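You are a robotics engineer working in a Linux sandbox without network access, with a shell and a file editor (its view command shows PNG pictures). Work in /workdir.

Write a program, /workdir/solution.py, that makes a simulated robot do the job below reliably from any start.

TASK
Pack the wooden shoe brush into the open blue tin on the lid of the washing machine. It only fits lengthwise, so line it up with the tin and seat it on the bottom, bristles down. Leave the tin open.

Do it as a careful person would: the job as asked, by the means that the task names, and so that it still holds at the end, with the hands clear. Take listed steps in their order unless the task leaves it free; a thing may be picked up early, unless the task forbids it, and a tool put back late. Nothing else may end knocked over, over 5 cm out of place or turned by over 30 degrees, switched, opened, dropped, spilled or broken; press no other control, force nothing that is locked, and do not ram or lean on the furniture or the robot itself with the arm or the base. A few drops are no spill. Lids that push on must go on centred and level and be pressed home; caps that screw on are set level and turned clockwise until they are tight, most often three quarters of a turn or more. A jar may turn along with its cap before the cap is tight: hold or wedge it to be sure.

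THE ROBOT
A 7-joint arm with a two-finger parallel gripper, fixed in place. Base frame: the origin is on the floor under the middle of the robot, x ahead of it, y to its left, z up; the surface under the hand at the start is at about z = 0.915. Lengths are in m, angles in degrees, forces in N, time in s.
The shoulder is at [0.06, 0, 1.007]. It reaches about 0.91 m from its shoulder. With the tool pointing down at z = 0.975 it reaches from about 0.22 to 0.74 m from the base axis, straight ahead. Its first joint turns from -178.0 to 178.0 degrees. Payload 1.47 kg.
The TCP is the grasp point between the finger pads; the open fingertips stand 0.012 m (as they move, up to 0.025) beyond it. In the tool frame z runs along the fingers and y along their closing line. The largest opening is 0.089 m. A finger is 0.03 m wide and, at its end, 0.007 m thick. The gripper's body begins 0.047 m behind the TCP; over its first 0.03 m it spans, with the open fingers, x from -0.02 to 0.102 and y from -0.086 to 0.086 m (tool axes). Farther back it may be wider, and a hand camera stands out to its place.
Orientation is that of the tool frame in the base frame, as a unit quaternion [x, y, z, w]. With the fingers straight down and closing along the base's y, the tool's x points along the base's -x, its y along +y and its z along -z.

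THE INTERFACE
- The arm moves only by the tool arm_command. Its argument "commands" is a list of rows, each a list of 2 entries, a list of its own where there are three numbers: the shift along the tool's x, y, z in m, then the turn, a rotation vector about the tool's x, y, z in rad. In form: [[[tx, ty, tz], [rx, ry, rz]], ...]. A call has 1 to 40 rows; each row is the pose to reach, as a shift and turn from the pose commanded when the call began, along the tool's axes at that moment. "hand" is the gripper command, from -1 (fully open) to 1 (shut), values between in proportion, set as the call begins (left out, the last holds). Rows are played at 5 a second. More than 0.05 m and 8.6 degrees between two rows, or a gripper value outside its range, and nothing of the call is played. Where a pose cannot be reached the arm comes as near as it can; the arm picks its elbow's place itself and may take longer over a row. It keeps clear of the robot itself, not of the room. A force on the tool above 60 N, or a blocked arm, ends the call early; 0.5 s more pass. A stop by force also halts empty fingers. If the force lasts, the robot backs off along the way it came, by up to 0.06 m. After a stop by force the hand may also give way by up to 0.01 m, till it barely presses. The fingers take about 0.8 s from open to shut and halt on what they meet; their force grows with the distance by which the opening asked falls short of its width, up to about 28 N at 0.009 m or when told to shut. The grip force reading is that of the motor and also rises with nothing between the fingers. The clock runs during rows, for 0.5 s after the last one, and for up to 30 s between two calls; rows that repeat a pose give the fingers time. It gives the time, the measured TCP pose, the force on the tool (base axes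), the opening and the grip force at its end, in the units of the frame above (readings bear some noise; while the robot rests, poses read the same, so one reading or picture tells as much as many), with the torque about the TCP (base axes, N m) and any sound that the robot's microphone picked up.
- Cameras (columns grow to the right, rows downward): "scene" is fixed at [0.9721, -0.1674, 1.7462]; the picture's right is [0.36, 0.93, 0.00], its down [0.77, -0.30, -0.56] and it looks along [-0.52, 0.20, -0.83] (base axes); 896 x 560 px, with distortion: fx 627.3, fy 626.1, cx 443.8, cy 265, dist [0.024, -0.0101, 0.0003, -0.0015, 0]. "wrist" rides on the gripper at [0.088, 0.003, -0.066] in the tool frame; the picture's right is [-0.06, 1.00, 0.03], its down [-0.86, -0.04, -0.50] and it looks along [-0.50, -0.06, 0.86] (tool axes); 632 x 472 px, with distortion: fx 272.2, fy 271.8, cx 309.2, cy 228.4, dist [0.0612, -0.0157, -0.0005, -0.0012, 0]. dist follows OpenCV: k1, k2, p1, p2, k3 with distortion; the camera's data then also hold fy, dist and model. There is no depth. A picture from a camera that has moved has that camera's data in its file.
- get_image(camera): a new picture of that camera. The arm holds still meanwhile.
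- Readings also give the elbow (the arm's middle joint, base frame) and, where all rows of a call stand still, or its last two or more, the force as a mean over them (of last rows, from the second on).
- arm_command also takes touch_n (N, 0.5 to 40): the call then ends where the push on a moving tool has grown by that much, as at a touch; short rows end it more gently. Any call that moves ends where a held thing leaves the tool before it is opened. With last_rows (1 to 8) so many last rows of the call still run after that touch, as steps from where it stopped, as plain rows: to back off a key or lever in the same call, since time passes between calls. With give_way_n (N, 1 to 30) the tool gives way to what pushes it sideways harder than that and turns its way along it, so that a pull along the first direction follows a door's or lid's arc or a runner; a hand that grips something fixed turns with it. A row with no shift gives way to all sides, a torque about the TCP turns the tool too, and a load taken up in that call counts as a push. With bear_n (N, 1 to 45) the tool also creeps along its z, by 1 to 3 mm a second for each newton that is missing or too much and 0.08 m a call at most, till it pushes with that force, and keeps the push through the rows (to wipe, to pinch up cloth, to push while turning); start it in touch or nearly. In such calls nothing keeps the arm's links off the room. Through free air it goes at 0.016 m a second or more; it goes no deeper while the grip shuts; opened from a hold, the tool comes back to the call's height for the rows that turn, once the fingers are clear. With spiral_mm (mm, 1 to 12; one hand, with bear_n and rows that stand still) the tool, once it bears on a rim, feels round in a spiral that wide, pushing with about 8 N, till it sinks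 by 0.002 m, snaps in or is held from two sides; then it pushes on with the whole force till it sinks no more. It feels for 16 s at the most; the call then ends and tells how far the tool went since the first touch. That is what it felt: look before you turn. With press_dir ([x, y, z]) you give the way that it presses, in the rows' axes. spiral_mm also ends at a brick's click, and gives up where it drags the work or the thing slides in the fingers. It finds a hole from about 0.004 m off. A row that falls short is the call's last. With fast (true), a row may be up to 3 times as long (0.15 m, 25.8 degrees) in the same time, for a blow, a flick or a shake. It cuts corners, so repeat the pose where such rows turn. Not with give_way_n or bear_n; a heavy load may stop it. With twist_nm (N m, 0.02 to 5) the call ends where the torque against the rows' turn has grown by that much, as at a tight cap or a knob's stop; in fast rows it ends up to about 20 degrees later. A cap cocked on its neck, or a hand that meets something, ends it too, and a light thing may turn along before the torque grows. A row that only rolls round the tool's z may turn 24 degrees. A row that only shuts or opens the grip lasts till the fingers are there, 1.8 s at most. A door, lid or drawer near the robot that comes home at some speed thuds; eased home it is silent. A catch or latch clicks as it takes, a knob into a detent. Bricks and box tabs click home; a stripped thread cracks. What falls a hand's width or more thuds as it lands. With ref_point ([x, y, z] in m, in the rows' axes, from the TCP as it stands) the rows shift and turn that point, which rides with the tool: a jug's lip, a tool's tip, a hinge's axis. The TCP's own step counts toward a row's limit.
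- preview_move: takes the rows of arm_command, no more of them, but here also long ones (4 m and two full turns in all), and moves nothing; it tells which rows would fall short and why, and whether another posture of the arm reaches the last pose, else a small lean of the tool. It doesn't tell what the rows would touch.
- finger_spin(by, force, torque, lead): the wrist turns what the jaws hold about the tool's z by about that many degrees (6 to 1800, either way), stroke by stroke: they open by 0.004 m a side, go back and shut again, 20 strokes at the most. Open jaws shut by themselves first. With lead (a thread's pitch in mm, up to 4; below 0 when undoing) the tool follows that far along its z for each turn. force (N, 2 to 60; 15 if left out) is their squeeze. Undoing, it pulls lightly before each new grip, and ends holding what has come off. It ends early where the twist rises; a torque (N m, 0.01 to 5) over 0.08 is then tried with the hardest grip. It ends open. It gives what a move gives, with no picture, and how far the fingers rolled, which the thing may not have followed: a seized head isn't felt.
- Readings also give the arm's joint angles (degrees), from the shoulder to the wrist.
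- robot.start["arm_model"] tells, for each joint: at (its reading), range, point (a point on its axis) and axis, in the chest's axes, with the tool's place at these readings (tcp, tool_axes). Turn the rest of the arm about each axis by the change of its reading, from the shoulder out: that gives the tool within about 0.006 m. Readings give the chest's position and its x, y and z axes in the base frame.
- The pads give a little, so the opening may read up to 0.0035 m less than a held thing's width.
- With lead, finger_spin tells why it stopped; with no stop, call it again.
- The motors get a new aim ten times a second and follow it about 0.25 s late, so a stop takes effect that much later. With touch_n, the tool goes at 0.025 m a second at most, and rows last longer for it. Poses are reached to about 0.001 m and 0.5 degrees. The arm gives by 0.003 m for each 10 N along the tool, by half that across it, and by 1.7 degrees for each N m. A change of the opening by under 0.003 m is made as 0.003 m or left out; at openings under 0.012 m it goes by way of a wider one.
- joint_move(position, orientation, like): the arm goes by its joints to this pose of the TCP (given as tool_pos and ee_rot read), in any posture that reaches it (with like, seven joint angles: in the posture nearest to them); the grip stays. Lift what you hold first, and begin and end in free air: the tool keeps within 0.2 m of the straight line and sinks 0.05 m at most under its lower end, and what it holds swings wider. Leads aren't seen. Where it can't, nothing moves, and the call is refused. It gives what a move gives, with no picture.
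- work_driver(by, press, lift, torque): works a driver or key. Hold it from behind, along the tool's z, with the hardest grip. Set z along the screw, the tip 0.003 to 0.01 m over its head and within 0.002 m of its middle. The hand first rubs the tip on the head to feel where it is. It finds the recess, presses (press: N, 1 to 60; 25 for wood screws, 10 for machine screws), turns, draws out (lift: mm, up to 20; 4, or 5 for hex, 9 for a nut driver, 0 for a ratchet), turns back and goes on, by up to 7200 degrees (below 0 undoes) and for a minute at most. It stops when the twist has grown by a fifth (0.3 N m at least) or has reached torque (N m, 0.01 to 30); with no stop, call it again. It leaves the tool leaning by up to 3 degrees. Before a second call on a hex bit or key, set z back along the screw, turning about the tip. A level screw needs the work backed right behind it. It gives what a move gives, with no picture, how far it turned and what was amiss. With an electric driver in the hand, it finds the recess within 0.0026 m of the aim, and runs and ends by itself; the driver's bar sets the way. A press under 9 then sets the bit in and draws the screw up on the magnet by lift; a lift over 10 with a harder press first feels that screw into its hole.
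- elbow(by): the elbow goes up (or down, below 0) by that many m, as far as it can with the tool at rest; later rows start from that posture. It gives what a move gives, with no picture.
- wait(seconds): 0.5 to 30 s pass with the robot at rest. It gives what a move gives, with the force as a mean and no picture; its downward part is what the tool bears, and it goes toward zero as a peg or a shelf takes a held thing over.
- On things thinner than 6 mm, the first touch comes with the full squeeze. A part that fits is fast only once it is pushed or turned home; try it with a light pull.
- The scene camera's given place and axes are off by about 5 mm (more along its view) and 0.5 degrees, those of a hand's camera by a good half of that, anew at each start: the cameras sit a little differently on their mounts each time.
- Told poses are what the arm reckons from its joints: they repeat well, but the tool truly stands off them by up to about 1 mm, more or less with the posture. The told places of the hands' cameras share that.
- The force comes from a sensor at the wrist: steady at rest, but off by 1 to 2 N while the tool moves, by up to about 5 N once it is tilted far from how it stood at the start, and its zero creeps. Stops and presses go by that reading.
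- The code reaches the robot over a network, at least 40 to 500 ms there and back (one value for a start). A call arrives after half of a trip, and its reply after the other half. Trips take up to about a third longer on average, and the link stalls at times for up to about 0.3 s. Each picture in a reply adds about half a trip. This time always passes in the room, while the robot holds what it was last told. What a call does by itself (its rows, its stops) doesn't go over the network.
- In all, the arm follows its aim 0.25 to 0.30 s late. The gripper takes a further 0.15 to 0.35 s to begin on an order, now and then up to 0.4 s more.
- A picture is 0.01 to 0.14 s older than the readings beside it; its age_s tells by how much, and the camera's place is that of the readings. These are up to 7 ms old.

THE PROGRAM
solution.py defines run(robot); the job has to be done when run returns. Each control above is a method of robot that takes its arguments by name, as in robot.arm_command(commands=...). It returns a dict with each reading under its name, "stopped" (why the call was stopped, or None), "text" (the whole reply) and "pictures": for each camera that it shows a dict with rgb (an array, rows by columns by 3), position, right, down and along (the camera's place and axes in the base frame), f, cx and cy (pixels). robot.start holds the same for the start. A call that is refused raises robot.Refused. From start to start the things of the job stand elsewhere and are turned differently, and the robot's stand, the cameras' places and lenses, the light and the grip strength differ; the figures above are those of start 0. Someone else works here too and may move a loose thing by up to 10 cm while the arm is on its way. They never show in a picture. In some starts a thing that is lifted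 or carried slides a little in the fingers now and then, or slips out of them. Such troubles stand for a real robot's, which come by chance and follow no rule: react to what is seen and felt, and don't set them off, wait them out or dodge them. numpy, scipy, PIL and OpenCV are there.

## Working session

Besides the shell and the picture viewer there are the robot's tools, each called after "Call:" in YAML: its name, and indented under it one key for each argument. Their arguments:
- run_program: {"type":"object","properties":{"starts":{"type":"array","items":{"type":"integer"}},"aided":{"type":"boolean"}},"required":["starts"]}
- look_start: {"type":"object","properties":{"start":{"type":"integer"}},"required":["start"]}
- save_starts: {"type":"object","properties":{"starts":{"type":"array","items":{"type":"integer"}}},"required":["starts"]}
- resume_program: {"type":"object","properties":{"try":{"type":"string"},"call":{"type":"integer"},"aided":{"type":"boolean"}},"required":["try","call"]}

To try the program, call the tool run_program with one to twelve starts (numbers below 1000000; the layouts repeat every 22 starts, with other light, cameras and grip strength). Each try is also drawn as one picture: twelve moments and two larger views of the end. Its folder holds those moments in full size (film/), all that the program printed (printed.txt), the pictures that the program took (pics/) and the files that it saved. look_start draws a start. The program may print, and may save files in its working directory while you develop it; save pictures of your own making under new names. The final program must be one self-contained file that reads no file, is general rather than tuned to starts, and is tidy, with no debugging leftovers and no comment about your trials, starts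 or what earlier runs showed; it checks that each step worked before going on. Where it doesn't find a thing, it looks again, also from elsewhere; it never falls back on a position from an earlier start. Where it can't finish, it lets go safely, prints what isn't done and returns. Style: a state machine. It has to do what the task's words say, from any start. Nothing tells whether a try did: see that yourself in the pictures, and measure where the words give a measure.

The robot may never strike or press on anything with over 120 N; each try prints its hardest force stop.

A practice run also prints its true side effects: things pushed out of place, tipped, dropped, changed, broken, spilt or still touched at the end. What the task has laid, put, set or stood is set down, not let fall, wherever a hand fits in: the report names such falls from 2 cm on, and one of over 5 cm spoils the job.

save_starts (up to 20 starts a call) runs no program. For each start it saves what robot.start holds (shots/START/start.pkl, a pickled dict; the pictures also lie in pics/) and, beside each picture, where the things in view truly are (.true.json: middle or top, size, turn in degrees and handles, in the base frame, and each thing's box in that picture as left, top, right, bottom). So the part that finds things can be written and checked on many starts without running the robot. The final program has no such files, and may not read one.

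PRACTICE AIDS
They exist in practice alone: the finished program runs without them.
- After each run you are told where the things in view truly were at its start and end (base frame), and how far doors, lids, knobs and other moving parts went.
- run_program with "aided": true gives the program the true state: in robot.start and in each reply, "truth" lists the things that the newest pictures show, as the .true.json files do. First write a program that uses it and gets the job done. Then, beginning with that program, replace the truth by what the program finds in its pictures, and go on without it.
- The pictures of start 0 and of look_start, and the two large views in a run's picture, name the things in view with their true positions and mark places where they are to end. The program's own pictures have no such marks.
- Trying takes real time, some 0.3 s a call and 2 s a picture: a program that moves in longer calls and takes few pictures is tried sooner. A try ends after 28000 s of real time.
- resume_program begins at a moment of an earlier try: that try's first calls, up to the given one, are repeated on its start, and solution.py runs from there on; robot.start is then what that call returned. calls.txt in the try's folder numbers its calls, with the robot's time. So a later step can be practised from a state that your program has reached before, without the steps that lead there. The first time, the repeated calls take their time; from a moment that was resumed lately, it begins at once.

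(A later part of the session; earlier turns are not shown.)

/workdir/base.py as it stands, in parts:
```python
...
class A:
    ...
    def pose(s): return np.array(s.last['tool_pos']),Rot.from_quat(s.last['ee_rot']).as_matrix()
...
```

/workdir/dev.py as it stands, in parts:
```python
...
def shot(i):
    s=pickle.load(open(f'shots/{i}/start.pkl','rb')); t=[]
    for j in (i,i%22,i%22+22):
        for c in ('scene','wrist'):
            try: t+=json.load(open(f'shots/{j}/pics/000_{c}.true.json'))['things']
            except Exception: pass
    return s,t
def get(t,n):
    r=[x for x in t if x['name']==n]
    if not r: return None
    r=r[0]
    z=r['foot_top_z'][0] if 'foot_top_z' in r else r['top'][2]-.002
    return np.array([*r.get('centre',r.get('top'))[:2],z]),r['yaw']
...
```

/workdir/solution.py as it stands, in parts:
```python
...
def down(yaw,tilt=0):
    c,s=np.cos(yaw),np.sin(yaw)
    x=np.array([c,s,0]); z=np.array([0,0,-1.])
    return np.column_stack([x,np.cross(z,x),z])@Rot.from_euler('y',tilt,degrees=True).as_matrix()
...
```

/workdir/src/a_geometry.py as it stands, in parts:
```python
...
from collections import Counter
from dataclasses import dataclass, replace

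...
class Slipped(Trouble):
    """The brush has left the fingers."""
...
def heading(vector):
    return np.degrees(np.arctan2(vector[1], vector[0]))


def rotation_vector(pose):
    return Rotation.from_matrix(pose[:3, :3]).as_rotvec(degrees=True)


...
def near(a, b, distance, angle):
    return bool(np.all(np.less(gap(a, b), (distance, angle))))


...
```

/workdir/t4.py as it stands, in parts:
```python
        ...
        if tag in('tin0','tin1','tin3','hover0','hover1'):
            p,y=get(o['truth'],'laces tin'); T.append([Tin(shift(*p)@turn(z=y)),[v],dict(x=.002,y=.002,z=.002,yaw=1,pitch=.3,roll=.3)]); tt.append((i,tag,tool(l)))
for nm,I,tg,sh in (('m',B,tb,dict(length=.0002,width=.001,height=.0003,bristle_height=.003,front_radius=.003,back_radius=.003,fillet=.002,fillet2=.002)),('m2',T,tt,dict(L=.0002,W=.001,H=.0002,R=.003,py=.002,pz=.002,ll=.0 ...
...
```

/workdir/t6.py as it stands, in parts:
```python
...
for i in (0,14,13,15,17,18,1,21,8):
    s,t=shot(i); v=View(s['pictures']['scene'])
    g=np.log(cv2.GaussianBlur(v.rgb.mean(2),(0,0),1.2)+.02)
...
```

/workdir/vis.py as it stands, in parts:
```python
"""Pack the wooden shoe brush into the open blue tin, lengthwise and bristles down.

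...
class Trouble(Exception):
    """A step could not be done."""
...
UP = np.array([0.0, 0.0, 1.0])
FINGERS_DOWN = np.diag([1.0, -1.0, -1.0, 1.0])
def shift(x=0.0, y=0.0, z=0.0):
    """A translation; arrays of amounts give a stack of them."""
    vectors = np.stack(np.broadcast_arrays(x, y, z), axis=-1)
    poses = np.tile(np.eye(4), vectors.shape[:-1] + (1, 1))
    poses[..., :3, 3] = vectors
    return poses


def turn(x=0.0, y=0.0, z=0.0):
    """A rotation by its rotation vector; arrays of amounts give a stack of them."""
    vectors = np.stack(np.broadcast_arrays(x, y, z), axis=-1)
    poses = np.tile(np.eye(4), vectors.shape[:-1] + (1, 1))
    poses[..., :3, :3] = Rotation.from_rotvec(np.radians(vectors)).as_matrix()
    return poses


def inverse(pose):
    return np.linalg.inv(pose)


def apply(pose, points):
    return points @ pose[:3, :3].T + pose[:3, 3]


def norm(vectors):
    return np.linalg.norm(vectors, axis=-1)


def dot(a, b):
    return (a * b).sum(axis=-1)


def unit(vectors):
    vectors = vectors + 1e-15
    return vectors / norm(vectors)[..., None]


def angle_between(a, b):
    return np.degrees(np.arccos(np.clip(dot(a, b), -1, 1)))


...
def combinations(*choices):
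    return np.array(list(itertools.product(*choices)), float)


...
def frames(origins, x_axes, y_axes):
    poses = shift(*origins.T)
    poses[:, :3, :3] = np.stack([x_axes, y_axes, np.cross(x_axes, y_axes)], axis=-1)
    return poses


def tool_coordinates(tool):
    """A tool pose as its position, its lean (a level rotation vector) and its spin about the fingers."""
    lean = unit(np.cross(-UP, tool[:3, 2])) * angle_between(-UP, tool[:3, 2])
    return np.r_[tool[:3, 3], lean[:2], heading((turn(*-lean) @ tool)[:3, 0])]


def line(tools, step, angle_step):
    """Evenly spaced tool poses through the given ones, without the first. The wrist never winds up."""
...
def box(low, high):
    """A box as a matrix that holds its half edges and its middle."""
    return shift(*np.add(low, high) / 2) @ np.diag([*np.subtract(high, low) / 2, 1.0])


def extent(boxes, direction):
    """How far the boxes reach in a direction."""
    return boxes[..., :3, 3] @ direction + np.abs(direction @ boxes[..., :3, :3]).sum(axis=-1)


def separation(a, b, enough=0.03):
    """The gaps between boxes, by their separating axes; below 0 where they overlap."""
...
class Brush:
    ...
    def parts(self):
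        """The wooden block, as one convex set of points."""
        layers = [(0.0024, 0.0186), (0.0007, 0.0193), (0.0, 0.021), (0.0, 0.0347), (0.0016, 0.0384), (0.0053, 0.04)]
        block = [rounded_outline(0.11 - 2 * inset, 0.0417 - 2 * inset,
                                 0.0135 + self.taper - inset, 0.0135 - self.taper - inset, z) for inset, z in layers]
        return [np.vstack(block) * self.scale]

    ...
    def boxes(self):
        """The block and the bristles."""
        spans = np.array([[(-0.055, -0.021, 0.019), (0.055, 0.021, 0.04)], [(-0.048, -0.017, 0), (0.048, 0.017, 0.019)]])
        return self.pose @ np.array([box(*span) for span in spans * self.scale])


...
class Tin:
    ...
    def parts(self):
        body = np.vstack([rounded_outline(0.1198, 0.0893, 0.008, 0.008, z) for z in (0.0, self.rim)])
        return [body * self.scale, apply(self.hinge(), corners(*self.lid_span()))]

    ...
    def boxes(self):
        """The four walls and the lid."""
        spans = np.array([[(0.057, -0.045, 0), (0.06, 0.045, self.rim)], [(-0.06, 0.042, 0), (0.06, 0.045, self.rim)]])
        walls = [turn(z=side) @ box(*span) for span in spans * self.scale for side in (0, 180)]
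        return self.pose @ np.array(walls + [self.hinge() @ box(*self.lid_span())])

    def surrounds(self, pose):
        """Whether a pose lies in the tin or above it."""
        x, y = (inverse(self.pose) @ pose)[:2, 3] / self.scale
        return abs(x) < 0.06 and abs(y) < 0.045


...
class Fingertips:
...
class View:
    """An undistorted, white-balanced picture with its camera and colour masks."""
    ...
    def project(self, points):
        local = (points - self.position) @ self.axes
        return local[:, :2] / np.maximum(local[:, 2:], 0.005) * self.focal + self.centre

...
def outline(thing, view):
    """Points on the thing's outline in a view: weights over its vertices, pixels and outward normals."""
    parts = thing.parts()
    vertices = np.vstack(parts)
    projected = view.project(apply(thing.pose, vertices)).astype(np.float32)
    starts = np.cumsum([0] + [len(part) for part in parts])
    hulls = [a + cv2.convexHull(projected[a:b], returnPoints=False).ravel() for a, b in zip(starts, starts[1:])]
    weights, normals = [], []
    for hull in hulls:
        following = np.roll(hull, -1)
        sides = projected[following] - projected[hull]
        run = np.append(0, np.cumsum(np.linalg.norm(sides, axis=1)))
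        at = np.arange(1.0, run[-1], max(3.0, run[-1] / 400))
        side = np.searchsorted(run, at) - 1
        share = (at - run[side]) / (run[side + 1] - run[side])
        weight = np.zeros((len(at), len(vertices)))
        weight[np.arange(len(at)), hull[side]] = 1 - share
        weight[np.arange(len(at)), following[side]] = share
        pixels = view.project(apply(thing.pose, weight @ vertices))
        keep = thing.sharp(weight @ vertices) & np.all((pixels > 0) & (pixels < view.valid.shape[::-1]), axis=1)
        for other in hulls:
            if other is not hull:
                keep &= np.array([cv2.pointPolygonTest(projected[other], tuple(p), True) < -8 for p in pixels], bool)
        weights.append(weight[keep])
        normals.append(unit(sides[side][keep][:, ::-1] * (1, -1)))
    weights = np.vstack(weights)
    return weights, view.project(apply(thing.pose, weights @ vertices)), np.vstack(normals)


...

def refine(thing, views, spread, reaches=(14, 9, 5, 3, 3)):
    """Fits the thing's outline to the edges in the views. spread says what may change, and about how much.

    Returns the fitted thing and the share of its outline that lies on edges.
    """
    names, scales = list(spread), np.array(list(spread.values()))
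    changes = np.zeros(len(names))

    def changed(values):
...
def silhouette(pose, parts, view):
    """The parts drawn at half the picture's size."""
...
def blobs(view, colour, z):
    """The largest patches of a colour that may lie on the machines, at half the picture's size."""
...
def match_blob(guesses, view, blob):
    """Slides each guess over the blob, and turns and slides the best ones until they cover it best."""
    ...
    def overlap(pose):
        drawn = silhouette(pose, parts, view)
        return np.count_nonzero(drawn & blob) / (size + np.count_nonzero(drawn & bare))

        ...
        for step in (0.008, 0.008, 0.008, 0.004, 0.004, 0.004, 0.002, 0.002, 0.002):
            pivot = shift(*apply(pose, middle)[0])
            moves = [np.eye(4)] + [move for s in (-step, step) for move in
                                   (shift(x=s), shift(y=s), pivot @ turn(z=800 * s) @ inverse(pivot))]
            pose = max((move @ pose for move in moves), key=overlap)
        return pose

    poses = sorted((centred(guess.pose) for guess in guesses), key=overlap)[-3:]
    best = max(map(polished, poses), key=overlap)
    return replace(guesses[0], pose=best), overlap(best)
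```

```bash
cd /workdir && python - <<'E'
p='src/c_vision.py'; s=open(p).read()
s=s.replace("np.linalg.norm(sides, axis=1)","norm(sides)")
s=s.replace('''    best = max(map(polished, poses), key=overlap)
    return replace(guesses[0], pose=best), overlap(best)
''','''    return replace(guesses[0], pose=max(map(polished, poses), key=overlap))


def coverage(thing, view):
    """How well the thing's silhouette and the patches of its colour cover each other, from 0 to 1."""
    drawn = silhouette(thing.pose, thing.parts(), view)
    coloured = view.masks[thing.colour][::2, ::2] & ndimage.binary_dilation(drawn, iterations=8)
    stray = drawn & view.masks["bare"][::2, ::2]
    return np.count_nonzero(drawn & coloured) / max(np.count_nonzero(coloured | stray), 80)


def best_fit(guesses, views, spread, reaches=(14, 9, 5, 3, 3)):
    """The best of the guesses once they are fitted to the views, or None if the views bear out none."""
    best, best_score = None, 0.0
    for guess in guesses:
        thing, support = refine(guess, views, spread, reaches)
        cover = min(coverage(thing, view) for view in views)
        if support > 0.4 and cover > 0.6 and support * cover > best_score:
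            best, best_score = thing, support * cover
    return best


def detect(families, view, spread):
    """Finds a thing anywhere in a view. Each family holds guesses for one way in which it may lie."""
    colour, z = families[0][0].colour, families[0][0].pose[2, 3] + 0.03
    guesses = [match_blob(family, view, blob) for blob in blobs(view, colour, z) for family in families]
    return best_fit(guesses, [view], spread, (8, 5, 3))


def free_space(view, z, landmarks):
    """A test for points: are they on the bare, unbroken surface on which the landmarks stand?"""
    lightness = np.log(cv2.GaussianBlur(view.rgb.mean(axis=2), (0, 0), 1.2) + 0.02)
    labels, _ = ndimage.label(np.abs(lightness - cv2.GaussianBlur(lightness, (0, 0), 3)) > 0.02, np.ones((3, 3)))
    edges = (labels > 0) & (np.bincount(labels.ravel())[labels] > 60)
    regions, _ = ndimage.label(ndimage.binary_opening(view.masks["bare"] & ~edges, iterations=5))

    def region_at(points):
        return ndimage.map_coordinates(regions, view.project(points * (1, 1, 0) + z * UP).T[::-1], order=0)

    around = combinations(np.linspace(-0.12, 0.12, 13), np.linspace(-0.12, 0.12, 13), [0])
    votes = np.bincount(region_at(np.vstack([point + around for point in landmarks])), minlength=2)
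    return lambda points: region_at(points) == 1 + votes[1:].argmax()


def tin_guesses(surface):
    return [[Tin(shift(z=surface) @ turn(z=yaw)) for yaw in range(0, 360, 15)]]


def brush_guesses(surface):
    return [[Brush(shift(z=surface) @ turn(z=yaw)) for yaw in range(0, 180, 15)]]

''')
s=s.replace("def refine(thing, views, spread, reaches=(14, 9, 5, 3, 3)):","def refine(thing, views, spread, reaches):")
open(p,'w').write(s)
E
cat > src/d_planning.py <<'E'

# ---------------------------------------------------------------- the arm's reach and bulk

SHOULDER = np.array([0.06, 0.0, 1.007])
UPPER_ARM, FOREARM, ELBOW_OFFSET, WRIST_OFFSET, HAND_LENGTH = 0.2977, 0.3512, 0.0775, 0.076, 0.247
LONGEST_SPAN = UPPER_ARM + FOREARM - 0.005
FULL_OPENING = 0.089
BRUSH_WIDTH = 0.042


def posture(tools):
    """The wrist's place and the forearm's direction for tool poses, with the elbow up."""
    along = tools[:, :3, 2]
    hub = tools[:, :3, 3] - HAND_LENGTH * along - SHOULDER
    forearm = unit(hub * (1, 1, 0))
    for _ in range(3):
        wrist = hub - WRIST_OFFSET * unit(forearm - along * dot(forearm, along)[:, None])
        span = norm(wrist)
        bend = np.arccos(np.clip((span ** 2 + FOREARM ** 2 - UPPER_ARM ** 2) / (2 * span * FOREARM), -1, 1))
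        slope = (np.arcsin(wrist[:, 2] / span) - bend - np.arcsin(ELBOW_OFFSET / FOREARM))[:, None]
        forearm = unit(wrist * (1, 1, 0)) * np.cos(slope) + UP * np.sin(slope)
    return wrist + SHOULDER, forearm


def reachable(tools, spare=0.0):
    """Whether the arm takes these poses with its elbow and wrist bent and its last joint off its limits."""
    wrist, forearm = posture(tools)
    outward = unit(np.cross(np.cross(tools[:, :3, 2], forearm), tools[:, :3, 2]))
    return ((norm(wrist - SHOULDER) < LONGEST_SPAN - spare) & (angle_between(forearm, tools[:, :3, 2]) > 15)
            & (angle_between(outward, tools[:, :3, 0]) < 135))


def within_reach(tool):
    """The tool pose, drawn in toward the shoulder as far as the arm's length demands."""
    inward = unit((SHOULDER - tool[:3, 3]) * (1, 1, 0))
    tools = shift(*np.outer(inward, np.arange(0, 0.3, 0.003))) @ tool
    return tools[np.argmax(norm(posture(tools)[0] - SHOULDER) < LONGEST_SPAN - 0.004)]


def fingertip(opening):
    """How far the fingertips, which swing on links, stand beyond the TCP."""
    return np.sqrt(0.0547 ** 2 - (opening / 2 - 0.0095) ** 2) - 0.03


def hand_boxes(opening, held=None):
    """Fingers, knuckles, body, camera and what is held, in the tool frame."""
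    half, tip = opening / 2, fingertip(opening)
    knuckle = min(half + 0.049, 0.086)
    slant = np.eye(4)
    slant[1, 2] = -1
    finger = np.array([box((-0.0155, half, tip - 0.009), (0.0155, half + 0.007, tip)),
                       box((-0.0155, half, tip - 0.04), (0.0155, half + 0.0135, tip - 0.009)),
                       shift(0, half + 0.0135, tip - 0.0375) @ slant @ box((-0.02, -0.012, -0.0355), (0.02, 0, 0))])
    body = [box((-0.02, -knuckle, -0.1), (0.02, knuckle, tip - 0.073)),
            box((-0.045, -0.055, -0.27), (0.045, 0.055, -0.077)),
            box((-0.08, -0.03, -0.14), (-0.045, 0.03, -0.077)),
            box((0.045, -0.022, -0.14), (0.106, 0.022, -0.047))]
    return np.array([*finger, *turn(z=180) @ finger, *body, *(held.boxes() if held else [])])


def arm_boxes(tools):
    """Forearm, elbow and the bow of the wrist for tool poses."""
    wrist, forearm = posture(tools)
    upright = frames(wrist, forearm, unit(np.cross(UP, forearm)))
    rolled = frames(wrist, forearm, unit(np.cross(forearm, tools[:, :3, 2])))
    return np.stack([upright @ box((-0.36, -0.05, -0.05), (0.05, 0.05, 0.05)),
                     upright @ box((-0.4, -0.1, -0.135), (-0.27, 0.08, 0.05)),
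                     rolled @ box((-0.16, -0.105, -0.045), (0.05, 0.0, 0.045))], axis=1)


class Room:
    """What the arm keeps clear of: the surface, the machine's console, the wall with its shelf, and the things."""

    def __init__(self, surface, console, things):
        self.surface = surface
        fixed = [box((0.3, -1, surface - 0.2), (1.2, 1, surface + 0.004)),
                 box((console, -1, surface), (1.3, 1, surface + 0.07)),
                 shift(console, 0, surface + 0.07) @ turn(y=24) @ box((0, -1, 0), (0.2, 1, 0.25)),
                 box((0, -0.8, surface), (1.2, -0.46, 1.8)),
                 box((0, -0.8, 1.41), (1.2, -0.33, 1.8))]
        self.boxes = np.vstack([fixed] + [thing.boxes() for thing in things if thing])

    def clearance(self, tools, hand):
        moving = np.concatenate([tools[:, None] @ hand, arm_boxes(tools)], axis=1)
        return separation(moving[:, :, None], self.boxes).min(axis=(1, 2))


# ---------------------------------------------------------------- planning

STANDOFF = 0.06
CARRY_HEIGHT = 0.035


def plan_route(start, goal, room, hand, height_cost):
    """Stops on a short way to the goal that keeps its distance from everything."""
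    ends = np.array([start, goal])
    at_ends = room.clearance(ends, hand) - 0.002

    def is_clear(a, b):
        tools = line([a, b], 0.015, 5)
        away = norm(tools[:, None, :3, 3] - ends[:, :3, 3])
        needed = np.minimum((at_ends + 0.15 * away).min(axis=1), 0.022)
        return reachable(tools, -0.002).all() and np.all(room.clearance(tools, hand) >= needed)

    def cost(stops):
        points = np.array([start, *stops, goal])[:, :3, 3]
        heights = (points[1:, 2] + points[:-1, 2]) / 2 - room.surface
        return norm(np.diff(points, axis=0)) @ (1 + height_cost * heights ** 2)

    if is_clear(start, goal):
        return [goal]
    sidesteps = [np.eye(4)] + [turn(z=way) @ shift(0.12) @ turn(z=-way) for way in range(0, 360, 45)]
    steps = [shift(z=rise) @ sidestep for rise in (0, 0.05, 0.1, 0.16) for sidestep in sidesteps]
    exits, entries = ([stop for stop in map(within_reach, steps @ end) if is_clear(end, stop)] for end in ends)
    for stops in sorted(itertools.product(exits, entries), key=cost):
        if is_clear(*stops):
            return [*stops, goal]
    raise Trouble("there is no clear way for the arm")


def hold(flip, pitch=0.0, offset=0.0, roll=0.0, twist=0.0):
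    """Tool poses in the brush's frame, with the ends of the fingers on the sides of the block."""
    return (shift(offset, 0, 0.032) @ turn(z=twist) @ turn(x=roll) @ turn(y=pitch) @ turn(z=flip)
            @ FINGERS_DOWN @ shift(z=0.007 - fingertip(BRUSH_WIDTH)))


def packing_path(tin, grip):
    """Tool poses from above the tin to just below its bottom, or None if this grip won't do.

    grip is the tool's pose in the brush's frame. On the way in, the hand leans more and more
    away from the lid, which its knuckle would otherwise meet.
    """
    offset, _, depth = apply(grip, fingertip(BRUSH_WIDTH) * UP)
    pitch = angle_between(grip[:3, 2], -UP)
    if pitch > 22 or abs(offset) > 0.018 or not 0.021 < depth < 0.033:
        return None
    lean = 11.5 + 0.08 * pitch
    stages = [(-0.003, 0.105, 0.3), (-0.001, 0.058, 0.6), (0.003, 0.037, 1.0), (0.0035, 0.024, 1.0)]
    across, height, share = np.transpose(stages)
    way = tin.pose @ shift(0, across, height) @ turn(x=lean * share) @ shift(z=-0.025)
    paths = [way @ turn(z=flip) @ grip for flip in (0, 180)]
    outward = tin.pose[:3, 3] - SHOULDER
    return max((path for path in paths if reachable(path).all()), key=lambda path: path[0, :3, 0] @ outward,
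               default=None)


def plan_grasp(brush, tin, room):
    """The most natural tool pose and opening that reach the brush, if possible one that can also pack it."""
    options = combinations((0, 180), range(-50, 51, 5), (-0.036, -0.024, -0.012, 0, 0.012, 0.024, 0.036),
                           range(-18, 19, 6), range(-30, 31, 10))
    tools = brush.pose @ hold(*options.T)
    usable = reachable(tools, 0.004) & reachable(tools @ shift(z=-STANDOFF), 0.002)
    options, tools = options[usable], tools[usable]
    farther = replace(tin, pose=shift(0.008) @ tin.pose)
    needs_regrasp = {key: packing_path(farther, hold(*key)) is None for key in set(map(tuple, options[:, :3]))}
    costs = (norm(options[:, 1:] / (25, 0.025, 10, 18)) ** 2 + 0.3 * (1 - tools[:, 0, 0])
             + 4 * np.array([needs_regrasp[tuple(key)] for key in options[:, :3]]))
    way_in = shift(z=np.linspace(-STANDOFF, 0, 3))
    best, best_cost = None, np.inf
    for index in np.argsort(costs)[:2000]:
        for opening in (FULL_OPENING, 0.066, 0.052):
            cost = costs[index] + 30 * (FULL_OPENING - opening)
            if cost < best_cost:
                clearance = room.clearance(tools[index] @ way_in, hand_boxes(opening)).min()
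                cost += (max(0.01 - clearance, 0) / 0.004) ** 2
                if clearance > -0.001 and cost < best_cost:
                    best, best_cost = (tools[index], opening), cost
    if best is None:
        raise Trouble("the brush lies where the hand cannot take it")
    return best


def parking_poses(held, here, tin, room, is_free):
    """Tool poses that stand the held brush on a free spot where it can be gripped well, the nearest first."""
    x, y, yaw = combinations(np.arange(0.42, 0.76, 0.02), np.arange(-0.32, 0.33, 0.02), range(0, 360, 30)).T
    spots = shift(x, y, room.surface) @ turn(z=yaw)
    tools = spots @ inverse(held.pose)
    costs = (norm(tools[:, :3, 3] - here[:3, 3]) + 0.001 * angle_between(tools[:, :3, 1], here[:3, 1])
             + 2 * np.maximum(norm(spots[:, :2, 3] - SHOULDER[:2]) - 0.64, 0))
    grips = [hold(*key) for key in combinations((0, 180), (0, -10, 10, -20, 20))]
    grips = [grip for grip in grips if packing_path(tin, grip) is not None] or grips
    footprint = combinations(np.linspace(-0.075, 0.075, 11), np.linspace(-0.045, 0.045, 7), [0])
    way_out, open_hand = shift(z=[0, -STANDOFF]), hand_boxes(FULL_OPENING)

    def is_roomy(tool):
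        return reachable(tool @ way_out, 0.008).all() and room.clearance(tool @ way_out, open_hand).min() > 0.012

    for index in np.argsort(costs):
        spot, tool = spots[index], tools[index]
        if is_free(apply(spot, footprint)).all() and is_roomy(tool) and any(is_roomy(spot @ grip) for grip in grips):
            yield tool

E
cat src/[a-d]_*.py > vis.py
cat > t7.py <<'E'
import vis as S, time, sys
from vis import *
from dev import *
np.set_printoptions(precision=3,suppress=True,linewidth=200)
def desc(brush,tool):
    g=inverse(brush.pose)@tool@shift(z=fingertip(.042)-.007)@FINGERS_DOWN
    if g[0,0]<0: g=g@turn(z=180)
    tw,ro,pi=Rotation.from_matrix(g[:3,:3]).as_euler('ZXY',degrees=True)
    return f'pitch {pi:4.0f} roll {ro:4.0f} twist {tw:4.0f} off {g[0,3]*1e3:4.0f} spin {tool_coordinates(tool)[5]:4.0f}'
if __name__=='__main__':
  for i in range(22):
    s,t=shot(i); p,y=get(t,'shoe brush'); b=Brush(shift(*p)@turn(z=y)); z=p[2]; p,y=get(t,'laces tin'); tin=Tin(shift(*p[:2],z)@turn(z=y))
    con=max(.9,extent(b.boxes(),np.array([1.,0,0])).max()+.02)
    room=Room(z,con,[tin,b]); t0=time.time(); o=f'{i:2d} '
    try:
        tool,op=plan_grasp(b,tin,room); o+=desc(b,tool)+f' op {op} cl {room.clearance(tool[None],hand_boxes(op))} {time.time()-t0:.1f}s'
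        w=desc(b,tool).split(); g=inverse(b.pose)@tool; grip=hold(0 if g[0,0]>0 else 180,float(w[1]),float(w[7])/1e3)
        held=Brush(inverse(grip)); up=within_reach(shift(z=.035)@tool); room=Room(z,con,[tin]); path=packing_path(tin,grip)
        if path is None:
            f=free_space(View(s['pictures']['scene']),z,[tin.pose[:3,3],b.pose[:3,3]])
            goal=next(parking_poses(held,up,tin,room,f)); o+=f' park {(goal@held.pose)[:2,3]} {tool_coordinates(goal)[5]:.0f}'; goal=shift(z=.035)@goal
        else: goal=path[0]; o+=f' direct {room.clearance(path[:3],hand_boxes(.042))} {tool_coordinates(goal)[5]:.0f}'
        r=plan_route(up,goal,room,hand_boxes(.042,held),300); o+=f' route {[np.round(q[:3,3]-[0,0,z],2).tolist() for q in r[:-1]]} {time.time()-t0:.1f}s'
    except (Trouble,StopIteration) as e: o+=' '+repr(e)
    print(o)
E
python t7.py
```

```text
 0 pitch   15 roll    0 twist   -0 off   -0 spin  -27 op 0.089 cl [0.023] 0.1s direct [0.024 0.006 0.002] -41 route [[0.66, -0.0, 0.08], [0.47, -0.11, 0.18]] 0.2s
 1 pitch   20 roll   18 twist   -0 off   12 spin   39 op 0.089 cl [0.011] 0.0s direct [0.02  0.006 0.   ] -42 route [[0.72, 0.11, 0.08], [0.66, 0.16, 0.18]] 0.2s
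 2 pitch  -15 roll    0 twist   -0 off    0 spin   -8 op 0.089 cl [0.023] 0.1s direct [0.024 0.006 0.002] -3 route [[0.79, 0.03, 0.08], [0.71, -0.02, 0.18]] 0.2s
 3 pitch  -15 roll    0 twist    0 off  -12 spin   46 op 0.089 cl [0.023] 0.1s direct [0.024 0.006 0.002] -42 route [[0.75, -0.02, 0.13], [0.61, -0.1, 0.18]] 0.2s
 4 pitch    0 roll    0 twist   -0 off    0 spin   53 op 0.089 cl [0.023] 0.1s direct [0.03  0.006 0.005] -42 route [[0.6, 0.04, 0.18], [0.53, 0.03, 0.13]] 0.2s
 5 pitch  -15 roll    0 twist   -0 off    0 spin   28 op 0.089 cl [0.023] 0.1s direct [0.024 0.006 0.002] 76 route [[0.69, 0.09, 0.08], [0.67, -0.01, 0.18]] 0.2s
 6 pitch    5 roll    0 twist   -0 off   -0 spin   28 op 0.089 cl [0.023] 0.1s direct [0.029 0.006 0.005] 92 route [[0.72, 0.15, 0.08], [0.53, 0.05, 0.18]] 0.2s
 7 pitch    0 roll    0 twist   -0 off    0 spin   49 op 0.089 cl [0.023] 0.1s direct [0.03  0.006 0.005] -56 route [[0.6, 0.06, 0.08], [0.59, -0.06, 0.18]] 0.2s
 8 pitch   15 roll    0 twist   -0 off    0 spin   -0 op 0.089 cl [0.023] 0.1s direct [0.024 0.006 0.002] -39 route [[0.67, -0.02, 0.08], [0.59, -0.05, 0.18]] 0.2s
 9 pitch   10 roll    0 twist   -0 off   -0 spin  -63 op 0.089 cl [0.01] 0.1s direct [0.026 0.006 0.004] -44 route [[0.51, -0.05, 0.08], [0.48, -0.14, 0.18]] 0.2s
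10 pitch    0 roll    0 twist   -0 off    0 spin  -47 op 0.089 cl [0.023] 0.1s direct [0.03  0.006 0.005] -74 route [[0.62, -0.04, 0.08], [0.64, -0.13, 0.18]] 0.2s
11 pitch   10 roll    0 twist   -0 off    0 spin   39 op 0.089 cl [0.023] 0.1s direct [0.026 0.006 0.004] -2 route [[0.74, -0.04, 0.08], [0.6, -0.21, 0.18]] 0.2s
12 pitch    5 roll    0 twist   -0 off    0 spin   29 op 0.089 cl [0.023] 0.1s direct [0.029 0.006 0.005] -45 route [[0.58, 0.16, 0.08], [0.49, -0.0, 0.23]] 0.3s
13 pitch  -35 roll    0 twist   -0 off  -12 spin  -12 op 0.089 cl [0.023] 0.0s park [ 0.7  -0.06] -0 route [] 0.2s
14 pitch  -15 roll   12 twist   10 off   -0 spin  -66 op 0.066 cl [0.007] 0.1s direct [0.024 0.006 0.002] -4 route [[0.79, 0.01, 0.13], [0.75, -0.0, 0.18]] 0.2s
15 pitch  -35 roll   -6 twist  -10 off  -12 spin   33 op 0.089 cl [0.017] 0.0s park [ 0.7  -0.08] 30 route [] 0.2s
16 pitch    0 roll   -6 twist    0 off   -0 spin   76 op 0.089 cl [0.023] 0.1s direct [0.03  0.006 0.005] -6 route [[0.65, -0.02, 0.08], [0.66, -0.1, 0.18]] 0.2s
17 pitch  -20 roll   12 twist   -0 off  -12 spin  -54 op 0.089 cl [0.016] 0.1s direct [0.02  0.006 0.   ] -0 route [[0.69, 0.07, 0.08], [0.62, 0.08, 0.18]] 0.2s
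18 pitch  -45 roll    6 twist   10 off   -0 spin  -39 op 0.089 cl [0.015] 0.0s park [0.7  0.02] -30 route [] 0.2s
19 pitch    0 roll    0 twist   -0 off    0 spin  -88 op 0.089 cl [0.023] 0.1s direct [0.03  0.006 0.005] -7 route [[0.7, 0.0, 0.08], [0.56, -0.02, 0.18]] 0.2s
20 pitch    5 roll    0 twist   -0 off   -0 spin  -49 op 0.089 cl [0.023] 0.1s direct [0.029 0.006 0.005] 59 route [[0.73, 0.01, 0.08], [0.62, 0.0, 0.18]] 0.2s
21 pitch  -10 roll    6 twist   -0 off    0 spin  -46 op 0.089 cl [0.023] 0.1s direct [0.026 0.006 0.004] 64 route [[0.65, 0.11, 0.13], [0.64, 0.11, 0.18]] 0.2s
```

```bash
cd /workdir && sed -i 's/min(axis=1), 0.022)/min(axis=1), 0.019)/; s/(-0.003, 0.105, 0.3)/(-0.003, 0.108, 0.3)/; s/for rise in (0, 0.05, 0.1, 0.16)/for rise in (0, 0.025, 0.05, 0.1, 0.16)/' src/d_planning.py && cat > src/e_job.py <<'E'

# ---------------------------------------------------------------- the robot

class Arm:
    def __init__(self, robot):
        self.robot = robot
        self.reading = robot.start
        self.camera_offset = np.zeros(3)

    @property
    def pose(self):
        pose = shift(*self.reading["tool_pos"])
        pose[:3, :3] = Rotation.from_quat(self.reading["ee_rot"]).as_matrix()
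        return pose

    @property
    def opening(self):
        return self.reading["grip_width"]

    def calibrate_camera(self):
        """Finds where the hand camera truly sits from how it sees the open fingers."""
        spread = dict(x=0.003, y=0.003, z=0.003, roll=0.3, pitch=0.3, yaw=0.3)
        seen, support = refine(Fingertips(self.pose, self.opening), [self.look()], spread, (35, 20, 10, 5, 3, 3))
        if support > 0.6:
            self.camera_offset -= (inverse(self.pose) @ seen.pose)[:3, 3]
        return support > 0.6

    def look(self, camera="wrist"):
        picture = self.robot.get_image(camera=camera)["pictures"][camera]
        return View(picture, self.pose[:3, :3] @ self.camera_offset) if camera == "wrist" else View(picture)

    def unfold(self, tool):
        """Goes to a pose with the elbow straight up and the last joint in the middle of its range."""
        self.reading = self.robot.joint_move(position=tool[:3, 3].tolist(),
                                             orientation=Rotation.from_matrix(tool[:3, :3]).as_quat().tolist(),
                                             like=[float(heading(tool[:3, 3] - SHOULDER)), 0, 0, 90, 0, 70, 0])

    def move(self, stops, step, angle_step, **options):
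        """Moves through the stops, by so much in each row. Tells whether it got to the last one."""
        tools = line([self.pose, *stops], step, angle_step)
        for first in range(0, len(tools), 40):
            rows = [[move[:3, 3].tolist(), np.radians(rotation_vector(move)).tolist()]
                    for move in inverse(self.pose) @ tools[first:first + 40]]
            self.reading = self.robot.arm_command(commands=rows, **options)
            if self.reading["stopped"]:
                return False
        return near(self.pose, tools[-1], 0.006, 3)

    def set_opening(self, opening):
        hand = float(np.clip(1 - 2 * opening / FULL_OPENING, -1, 1))
        self.reading = self.robot.arm_command(commands=[[[0, 0, 0], [0, 0, 0]]] * 2, hand=hand)


# ---------------------------------------------------------------- the job

class Job:
    """A state machine: each state is a method that does one step, checks it and returns the next state."""

    MOST_VISITS = 16
    NUDGES = (0.0, 0.0, 0.002, -0.002, 0.004, -0.004)

    def __init__(self, robot):
        self.robot = robot
        self.arm = Arm(robot)
        self.surface = 0.925
        self.console = 0.9
        self.is_free = None
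        self.tin = None
        self.brush = None  # where it lies
        self.held = None  # the brush in the tool frame, while it is gripped
        self.target = None
        self.path = None
        self.rim_touches = 0
        self.seated = False

    def run(self):
        state, visits, setbacks = self.prepare, Counter(), Counter()
        while state:
            visits[state] += 1
            if visits[state] > self.MOST_VISITS:
                return self.give_up(f"the step '{state.__name__}' keeps failing")
            try:
                state = state()
            except Slipped:
                state = self.recover
            except (Trouble, self.robot.Refused) as trouble:
                setbacks[state] += 1
                if setbacks[state] > 2:
                    return self.give_up(trouble)
                state = self.recover

    # ---- states

    def prepare(self):
        self.arm.set_opening(FULL_OPENING)
        scene = self.arm.look("scene")
        self.tin, self.brush = self.detect_tin(scene), self.detect_brush(scene)
        landmarks = [thing.pose[:3, 3] for thing in (self.tin, self.brush) if thing] or [SHOULDER + (0.6, 0, 0)]
        self.is_free = free_space(scene, self.surface, landmarks)
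        calibrated = self.arm.calibrate_camera()
        for side in (0.0, 0.15, -0.15):
            self.arm.unfold(shift(z=0.06) @ self.lookout((0.5, side)))
            if calibrated or self.arm.calibrate_camera():
                break
        return self.find_tin

    def find_tin(self):
        """Measures the tin, and with it the height of the surface, from two sides."""
        self.tin = self.tin or self.search(self.detect_tin, "tin")
        place = self.tin.pose[:2, 3]
        baseline = 0.15 if self.held else 0.07
        views = [self.look_down_on(place + (0, side)) for side in (-baseline, baseline)]
        guesses = [self.tin, *filter(None, map(self.detect_tin, views))]
        self.tin = best_fit(guesses, views, dict(x=0.02, y=0.02, z=0.01, yaw=10, scale=0.003, lid_angle=5))
        if not self.tin or norm(self.tin.pose[:2, 3] - place) > 0.06:
            return self.find_tin
        self.surface = self.tin.pose[2, 3]
        return self.carry if self.held else self.find_brush

    def find_brush(self):
        self.brush = self.brush or self.search(self.detect_brush, "brush")
        place = self.brush.pose[:2, 3]
        self.brush = self.detect_brush(self.look_down_on(place))
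        if not self.brush or norm(self.brush.pose[:2, 3] - place) > 0.08:
            return self.find_brush
        self.console = max(self.console, extent(self.brush.boxes(), np.array([1, 0, 0])).max() + 0.02)
        return self.finish if self.seated and self.is_packed(self.brush) else self.approach

    def approach(self):
        self.target, opening = plan_grasp(self.brush, self.tin, self.room())
        if opening < self.arm.opening - 0.003:
            self.arm.set_opening(opening)
        self.travel(self.target @ shift(z=-STANDOFF))
        self.arm.set_opening(opening)
        seen = self.see_brush_again()
        if not seen:
            return self.find_brush
        still_there = near(seen.pose, self.brush.pose, 0.006, 4)
        self.target = seen.pose @ inverse(self.brush.pose) @ self.target
        self.brush = seen
        return self.grasp if still_there else self.approach

    def grasp(self):
        self.glide([self.target], 0.004, touch_n=4)
        seen = self.see_brush_again()
        if seen and near(seen.pose, self.brush.pose, 0.005, 6) and near(self.arm.pose, self.target, 0.004, 3):
            opening = self.arm.opening
            self.arm.set_opening(0)
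            if 0.03 < self.arm.opening < 0.052:
                self.held, self.brush = replace(seen, pose=inverse(self.arm.pose) @ seen.pose), None
                self.seated = False
                return self.lift
            self.arm.set_opening(opening)
        self.glide([self.target @ shift(z=-STANDOFF)], 0.01)
        self.brush = seen or self.brush
        return self.find_brush

    def lift(self):
        self.glide([within_reach(shift(z=CARRY_HEIGHT) @ self.arm.pose)], 0.006)
        return self.carry if self.measure_grip(self.arm.look()) else self.park

    def carry(self):
        self.path = packing_path(self.tin, inverse(self.held.pose))
        if self.path is None:
            return self.park
        self.travel(self.path[0])
        return self.align

    def park(self):
        """Stands the brush on a free spot within easy reach, to take it anew."""
        tool = next(parking_poses(self.held, self.arm.pose, self.tin, self.room(), self.is_free), None)
        if tool is None:
            raise Trouble("there is no free spot for the brush")
        spot = tool @ self.held.pose
        self.travel(within_reach(shift(z=CARRY_HEIGHT) @ tool))
        self.measure_grip(self.arm.look())
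        tool = within_reach(spot @ inverse(self.held.pose))
        self.glide(shift(z=[0.015, -0.008]) @ tool, 0.002, touch_n=3)
        self.let_go(0.066)
        self.glide([within_reach(self.arm.pose @ shift(z=-STANDOFF))], 0.01)
        return self.approach

    def align(self):
        """Sees the brush and the tin in one picture, and lines them up."""
        view = self.arm.look()
        self.measure_grip(view)
        self.tin = best_fit([self.tin], [view], dict(x=0.01, y=0.01, z=0.0005, yaw=4))
        if not self.tin:
            return self.find_tin
        self.path = packing_path(self.tin, inverse(self.held.pose))
        in_line = self.path is not None and near(self.arm.pose, self.path[0], 0.005, 3)
        return self.insert if in_line else self.carry

    def insert(self):
        """Lowers the brush until it touches. Where that is the rim, it tries again a little farther along."""
        nudge = self.NUDGES[self.rim_touches % len(self.NUDGES)]
        self.path = shift(*self.tin.pose[:3, 0] * nudge) @ self.path
        self.glide(self.path[:1], 0.002)
        self.glide(self.path[1:], 0.0025, touch_n=3)
        self.measure_grip(self.arm.look())
        if self.height_of(self.carried()) < self.tin.floor + 0.005:
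            return self.release
        self.rim_touches += 1
        self.back_out_of_tin()
        return self.align

    def release(self):
        self.let_go(self.arm.opening + 0.005)
        self.seated = True
        self.back_out_of_tin()
        return self.verify

    def verify(self):
        views = [self.arm.look(), self.look_down_on(self.tin.pose[:2, 3])]
        self.tin = best_fit([self.tin], views, dict(x=0.01, y=0.01, z=0.001, yaw=4, lid_angle=3))
        if not self.tin:
            return self.find_tin
        x, y, _ = apply(self.brush.pose, 0.025 * UP)
        flat = shift(x, y, self.surface + self.tin.floor) @ turn(z=heading(self.brush.pose[:3, 0]))
        seen = best_fit([replace(self.brush, pose=flat)], views, dict(x=0.005, y=0.01, z=0.005, roll=3, pitch=5, yaw=5))
        return self.finish if seen and self.is_packed(seen) else self.find_brush

    def recover(self):
        """Draws back from whatever went wrong and takes stock."""
        pose = self.arm.pose
        rise = np.clip(self.surface + 0.13 - pose[2, 3], 0.0, 0.08)
        self.glide([within_reach(shift(z=rise) @ pose)], 0.005, touch_n=8)
        return self.find_tin

    def finish(self):
        print("Done: the brush lies in the open tin, bristles down.")

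    def give_up(self, reason):
        if self.held and self.tin:
            with suppress(Trouble, self.robot.Refused):
                self.park()
        with suppress(Trouble, self.robot.Refused):
            if self.held:
                self.glide([shift(z=-self.height_of(self.carried()) - 0.005) @ self.arm.pose], 0.003, touch_n=3)
                self.let_go(self.arm.opening + 0.006)
            self.travel(self.lookout(self.arm.pose[:2, 3]))
        print(f"Not done: the brush is not known to be seated in the tin, because {reason}.")

    # ---- moving

    def room(self):
        return Room(self.surface, self.console, (self.tin, self.brush))

    def glide(self, stops, step, angle_step=3, **options):
        arrived = self.arm.move(stops, step, angle_step, **options)
        if self.held and not arrived:
            self.arm.set_opening(0)
        if self.held and self.arm.opening < 0.025:
            self.brush, self.held = self.carried(), None
            raise Slipped()
        return arrived

    def travel(self, goal):
        hand = hand_boxes(self.arm.opening, self.held)
        step, height_cost = (0.018, 300) if self.held else (0.03, 0)
        for stop in plan_route(self.arm.pose, goal, self.room(), hand, height_cost):
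            if not near(self.arm.pose, stop, 0.001, 0.3) and not self.glide([stop], step, 7):
                raise Trouble("the arm was held up on its way")

    def let_go(self, opening):
        self.brush, self.held = self.carried(), None
        self.arm.set_opening(opening)

    # ---- looking

    def lookout(self, place):
        """A tool pose above all things, from which the camera looks straight down on a place."""
        outward = np.array([place[0], max(place[1], -0.32)]) - SHOULDER[:2]
        height = self.surface + (0.25 if self.held else 0.21)
        return (shift(*SHOULDER[:2], height) @ turn(z=heading(outward))
                @ shift(np.clip(norm(outward) - 0.06, 0.38, 0.71)) @ turn(y=-30) @ FINGERS_DOWN)

    def look_down_on(self, place):
        self.travel(self.lookout(place))
        if not self.held and self.arm.opening < FULL_OPENING - 0.003:
            self.arm.set_opening(FULL_OPENING)
        return self.arm.look()

    def search(self, detector, name):
        """Looks for a thing with both cameras: from here, from higher up, and then from all round."""
        here = self.arm.pose
        above = within_reach(shift(z=max(self.surface + 0.21 - here[2, 3], 0)) @ here)
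        for stop in [here, above, *map(self.lookout, combinations((0.5, 0.8), (0.25, 0.0, -0.25)))]:
            self.travel(stop)
            thing = detector(self.arm.look()) or detector(self.arm.look("scene"))
            if thing:
                return thing
        raise Trouble(f"the {name} is nowhere to be seen")

    def detect_tin(self, view):
        return detect(tin_guesses(self.surface), view, dict(x=0.02, y=0.02, z=0.003, yaw=10, lid_angle=3))

    def detect_brush(self, view):
        return detect(brush_guesses(self.surface), view, dict(x=0.02, y=0.02, z=0.001, yaw=10, taper=0.003))

    def see_brush_again(self):
        spread = dict(x=0.01, y=0.01, z=0.001, yaw=5, taper=0.003)
        return best_fit([self.brush], [self.arm.look()], spread, (25, 14, 9, 5, 3, 3))

    def measure_grip(self, view):
        """Finds how the brush sits between the fingers, which have turned it square to their faces."""
        along = unit(self.held.pose[:3, 0] * (1, 0, 1))
        middle = apply(self.held.pose, 0.03 * UP) * (1, 0, 1)
        across = np.array([0, np.sign(self.held.pose[1, 1]), 0])
        square = frames(middle[None], along[None], across[None])[0] @ shift(z=-0.03)
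        spread = dict(x=0.005, y=0.0005, z=0.005, roll=0.5, pitch=5, yaw=0.5, taper=0.003)
        held = best_fit([replace(self.held, pose=self.arm.pose @ square)], [view], spread, (35, 20, 10, 5, 3, 3))
        if held:
            self.held = replace(held, pose=inverse(self.arm.pose) @ held.pose)
        return held is not None

    def carried(self):
        return replace(self.held, pose=self.arm.pose @ self.held.pose)

    def height_of(self, brush):
        return -extent(brush.boxes(), -UP).max() - self.surface

    def is_packed(self, brush):
        return (self.tin.surrounds(brush.pose) and angle_between(brush.pose[:3, 2], UP) < 10
                and abs(brush.pose[2, 3] - self.surface - self.tin.floor) < 0.007)


def run(robot):
    Job(robot).run()
E
sed -i 's/^from dataclasses/from contextlib import suppress\nfrom dataclasses/' src/a_geometry.py
cat > hook.py <<'E'


# ---- development hook
import pickle, functools, traceback
_L=[]; _V=[]; _J=[None]
def _log(*a): _L.append(' '.join(str(x) for x in a))
def _f(p): return f"[{p[0,3]:.4f} {p[1,3]:.4f} {p[2,3]:.4f} yaw {heading(p[:3,0]):.1f} tilt {angle_between(np.abs(p[:3,2]),UP):.1f}]"
def _truth(r):
    o=''
    for t in r.get('truth') or []:
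        if t['name'] in('shoe brush','laces tin') and 'centre' in t: o+=f" {t['name'][-5:]}:{t['centre'][:2]} z{t['foot_top_z'][0]} y{t['yaw']} t{t['tilt']}"
    return o
class _R:
    def __init__(s,r): s.r=r; s.start=r.start; s.Refused=r.Refused; s.n=0
    def __getattr__(s,n):
        def call(**k):
            s.n+=1
            try: o=getattr(s.r,n)(**k)
            except s.Refused as e: _log('   REFUSED',n,e); raise
            if n=='get_image':
                j=_J[0]; _V.append((s.n,o['pictures'],j.arm.pose,j.arm.camera_offset.copy(),o.get('truth'),{a:getattr(j,a) and vars(getattr(j,a)) for a in('tin','brush','held')},j.surface)); _log(f"   {s.n} pic {k['camera']}",_truth(o))
            else:
                p=shift(*o['tool_pos']); p[:3,:3]=Rotation.from_quat(o['ee_rot']).as_matrix()
                _log(f"   {s.n} t{o['time']:.0f} {len(k.get('commands',[]))}r",{a:round(b,2) for a,b in k.items() if a in('hand','touch_n')} or '',_f(p),'w',o['grip_width'],'F',o['force'],'j',[round(x) for x in o['joint angles']],(o['stopped'] or '')[:70],_truth(o))
            return o
        return call
def _wrap(n):
    f=getattr(Job,n)
    @functools.wraps(f)
    def g(s):
        _J[0]=s; _log('STATE',n); s.__dict__.setdefault('trail',[]).append(n)
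        try: return f(s)
        except Exception as e: _log('  EXC',repr(e)); s.trail.append('!'+type(e).__name__); raise
        finally: _log('  =>',*(f"{a} {_f(getattr(s,a).pose)}" for a in('tin','brush','held') if getattr(s,a)), 'carried '+_f(s.carried().pose) if s.held else '')
    setattr(Job,n,g)
for _n in 'prepare find_tin find_brush approach grasp lift carry park align insert release verify recover'.split(): _wrap(_n)
_refine=refine
def refine(t,v,s,r):
    o,su=_refine(t,v,s,r); _log('     fit',type(t).__name__,_f(o.pose),f'sup {su:.2f} cov {min(coverage(o,x) for x in v):.2f}',{k:round(float(x),4) for k,x in vars(o).items() if k!='pose'}); return o,su
def run(robot):
    j=Job(_R(robot)); _J[0]=j
    try:
        if 'setup' in globals(): setup(j)
        j.run()
    except Exception: print(traceback.format_exc())
    finally:
        print(' '.join(j.trail),f"t={j.arm.reading['time']:.0f}")
        open('log.txt','w').write('\n'.join(_L)+'\n'); pickle.dump(_V,open('views.pkl','wb'))
E
cat > build.sh <<'E'
#!/bin/bash
cd /workdir; cat src/[a-e]_*.py > vis.py; cat vis.py "$@" > solution.py; python -c "import solution"
E
chmod +x build.sh; ./build.sh hook.py; python t7.py | cut -c1-3,70-; df -h . | tail -1
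```

```text
 0 023] 0.1s direct [0.027 0.006 0.002] -41 route [[0.7, -0.08, 0.08], [0.59, -0.11, 0.13]] 0.2s
 1 011] 0.0s direct [0.023 0.006 0.   ] -42 route [[0.84, 0.11, 0.08], [0.66, 0.16, 0.13]] 0.2s
 2 023] 0.1s direct [0.027 0.006 0.002] -3 route [[0.79, 0.03, 0.08], [0.71, -0.02, 0.13]] 0.2s
 3 023] 0.1s direct [0.027 0.006 0.002] -42 route [[0.76, -0.02, 0.11], [0.61, -0.1, 0.16]] 0.3s
 4 023] 0.1s direct [0.03  0.006 0.005] -42 route [[0.69, 0.12, 0.08], [0.62, 0.12, 0.13]] 0.2s
 5 023] 0.1s direct [0.027 0.006 0.002] 76 route [[0.77, 0.17, 0.08], [0.67, -0.01, 0.13]] 0.2s
 6 023] 0.1s direct [0.03  0.006 0.005] 92 route [[0.64, 0.07, 0.13], [0.53, 0.05, 0.13]] 0.2s
 7 023] 0.1s direct [0.03  0.006 0.005] -56 route [[0.6, 0.06, 0.08], [0.59, -0.06, 0.13]] 0.2s
 8 023] 0.1s direct [0.027 0.006 0.002] -39 route [[0.67, -0.02, 0.08], [0.59, -0.05, 0.13]] 0.2s
 9 01] 0.1s direct [0.029 0.006 0.004] -44 route [[0.43, -0.14, 0.08], [0.48, -0.14, 0.13]] 0.3s
10 023] 0.1s direct [0.03  0.006 0.005] -74 route [[0.62, -0.04, 0.08], [0.62, -0.11, 0.13]] 0.2s
11 023] 0.1s direct [0.029 0.006 0.004] -2 route [[0.74, -0.04, 0.08], [0.6, -0.21, 0.13]] 0.3s
12 023] 0.1s direct [0.03  0.006 0.005] -45 route [[0.58, 0.16, 0.08], [0.49, -0.0, 0.18]] 0.4s
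13 023] 0.0s park [ 0.7  -0.06] -0 route [] 0.2s
14 007] 0.1s direct [0.027 0.006 0.002] -4 route [[0.79, 0.01, 0.13], [0.67, -0.0, 0.13]] 0.3s
15 017] 0.0s park [ 0.7  -0.08] 30 route [] 0.2s
16 023] 0.1s direct [0.03  0.006 0.005] -6 route [[0.65, -0.02, 0.08], [0.59, -0.07, 0.13]] 0.2s
17 016] 0.1s direct [0.023 0.006 0.   ] -0 route [[0.69, 0.07, 0.08], [0.62, 0.08, 0.13]] 0.2s
18 015] 0.0s park [0.7  0.02] -30 route [] 0.2s
19 023] 0.1s direct [0.03  0.006 0.005] -7 route [[0.7, 0.0, 0.08], [0.56, -0.02, 0.13]] 0.3s
20 023] 0.1s direct [0.03  0.006 0.005] 59 route [[0.65, -0.08, 0.13], [0.53, -0.08, 0.13]] 0.3s
21 023] 0.1s direct [0.029 0.006 0.004] 64 route [[0.77, 0.11, 0.08], [0.64, 0.11, 0.13]] 0.3s
/dev/vda        252G  1.7G   80G   3% /
```

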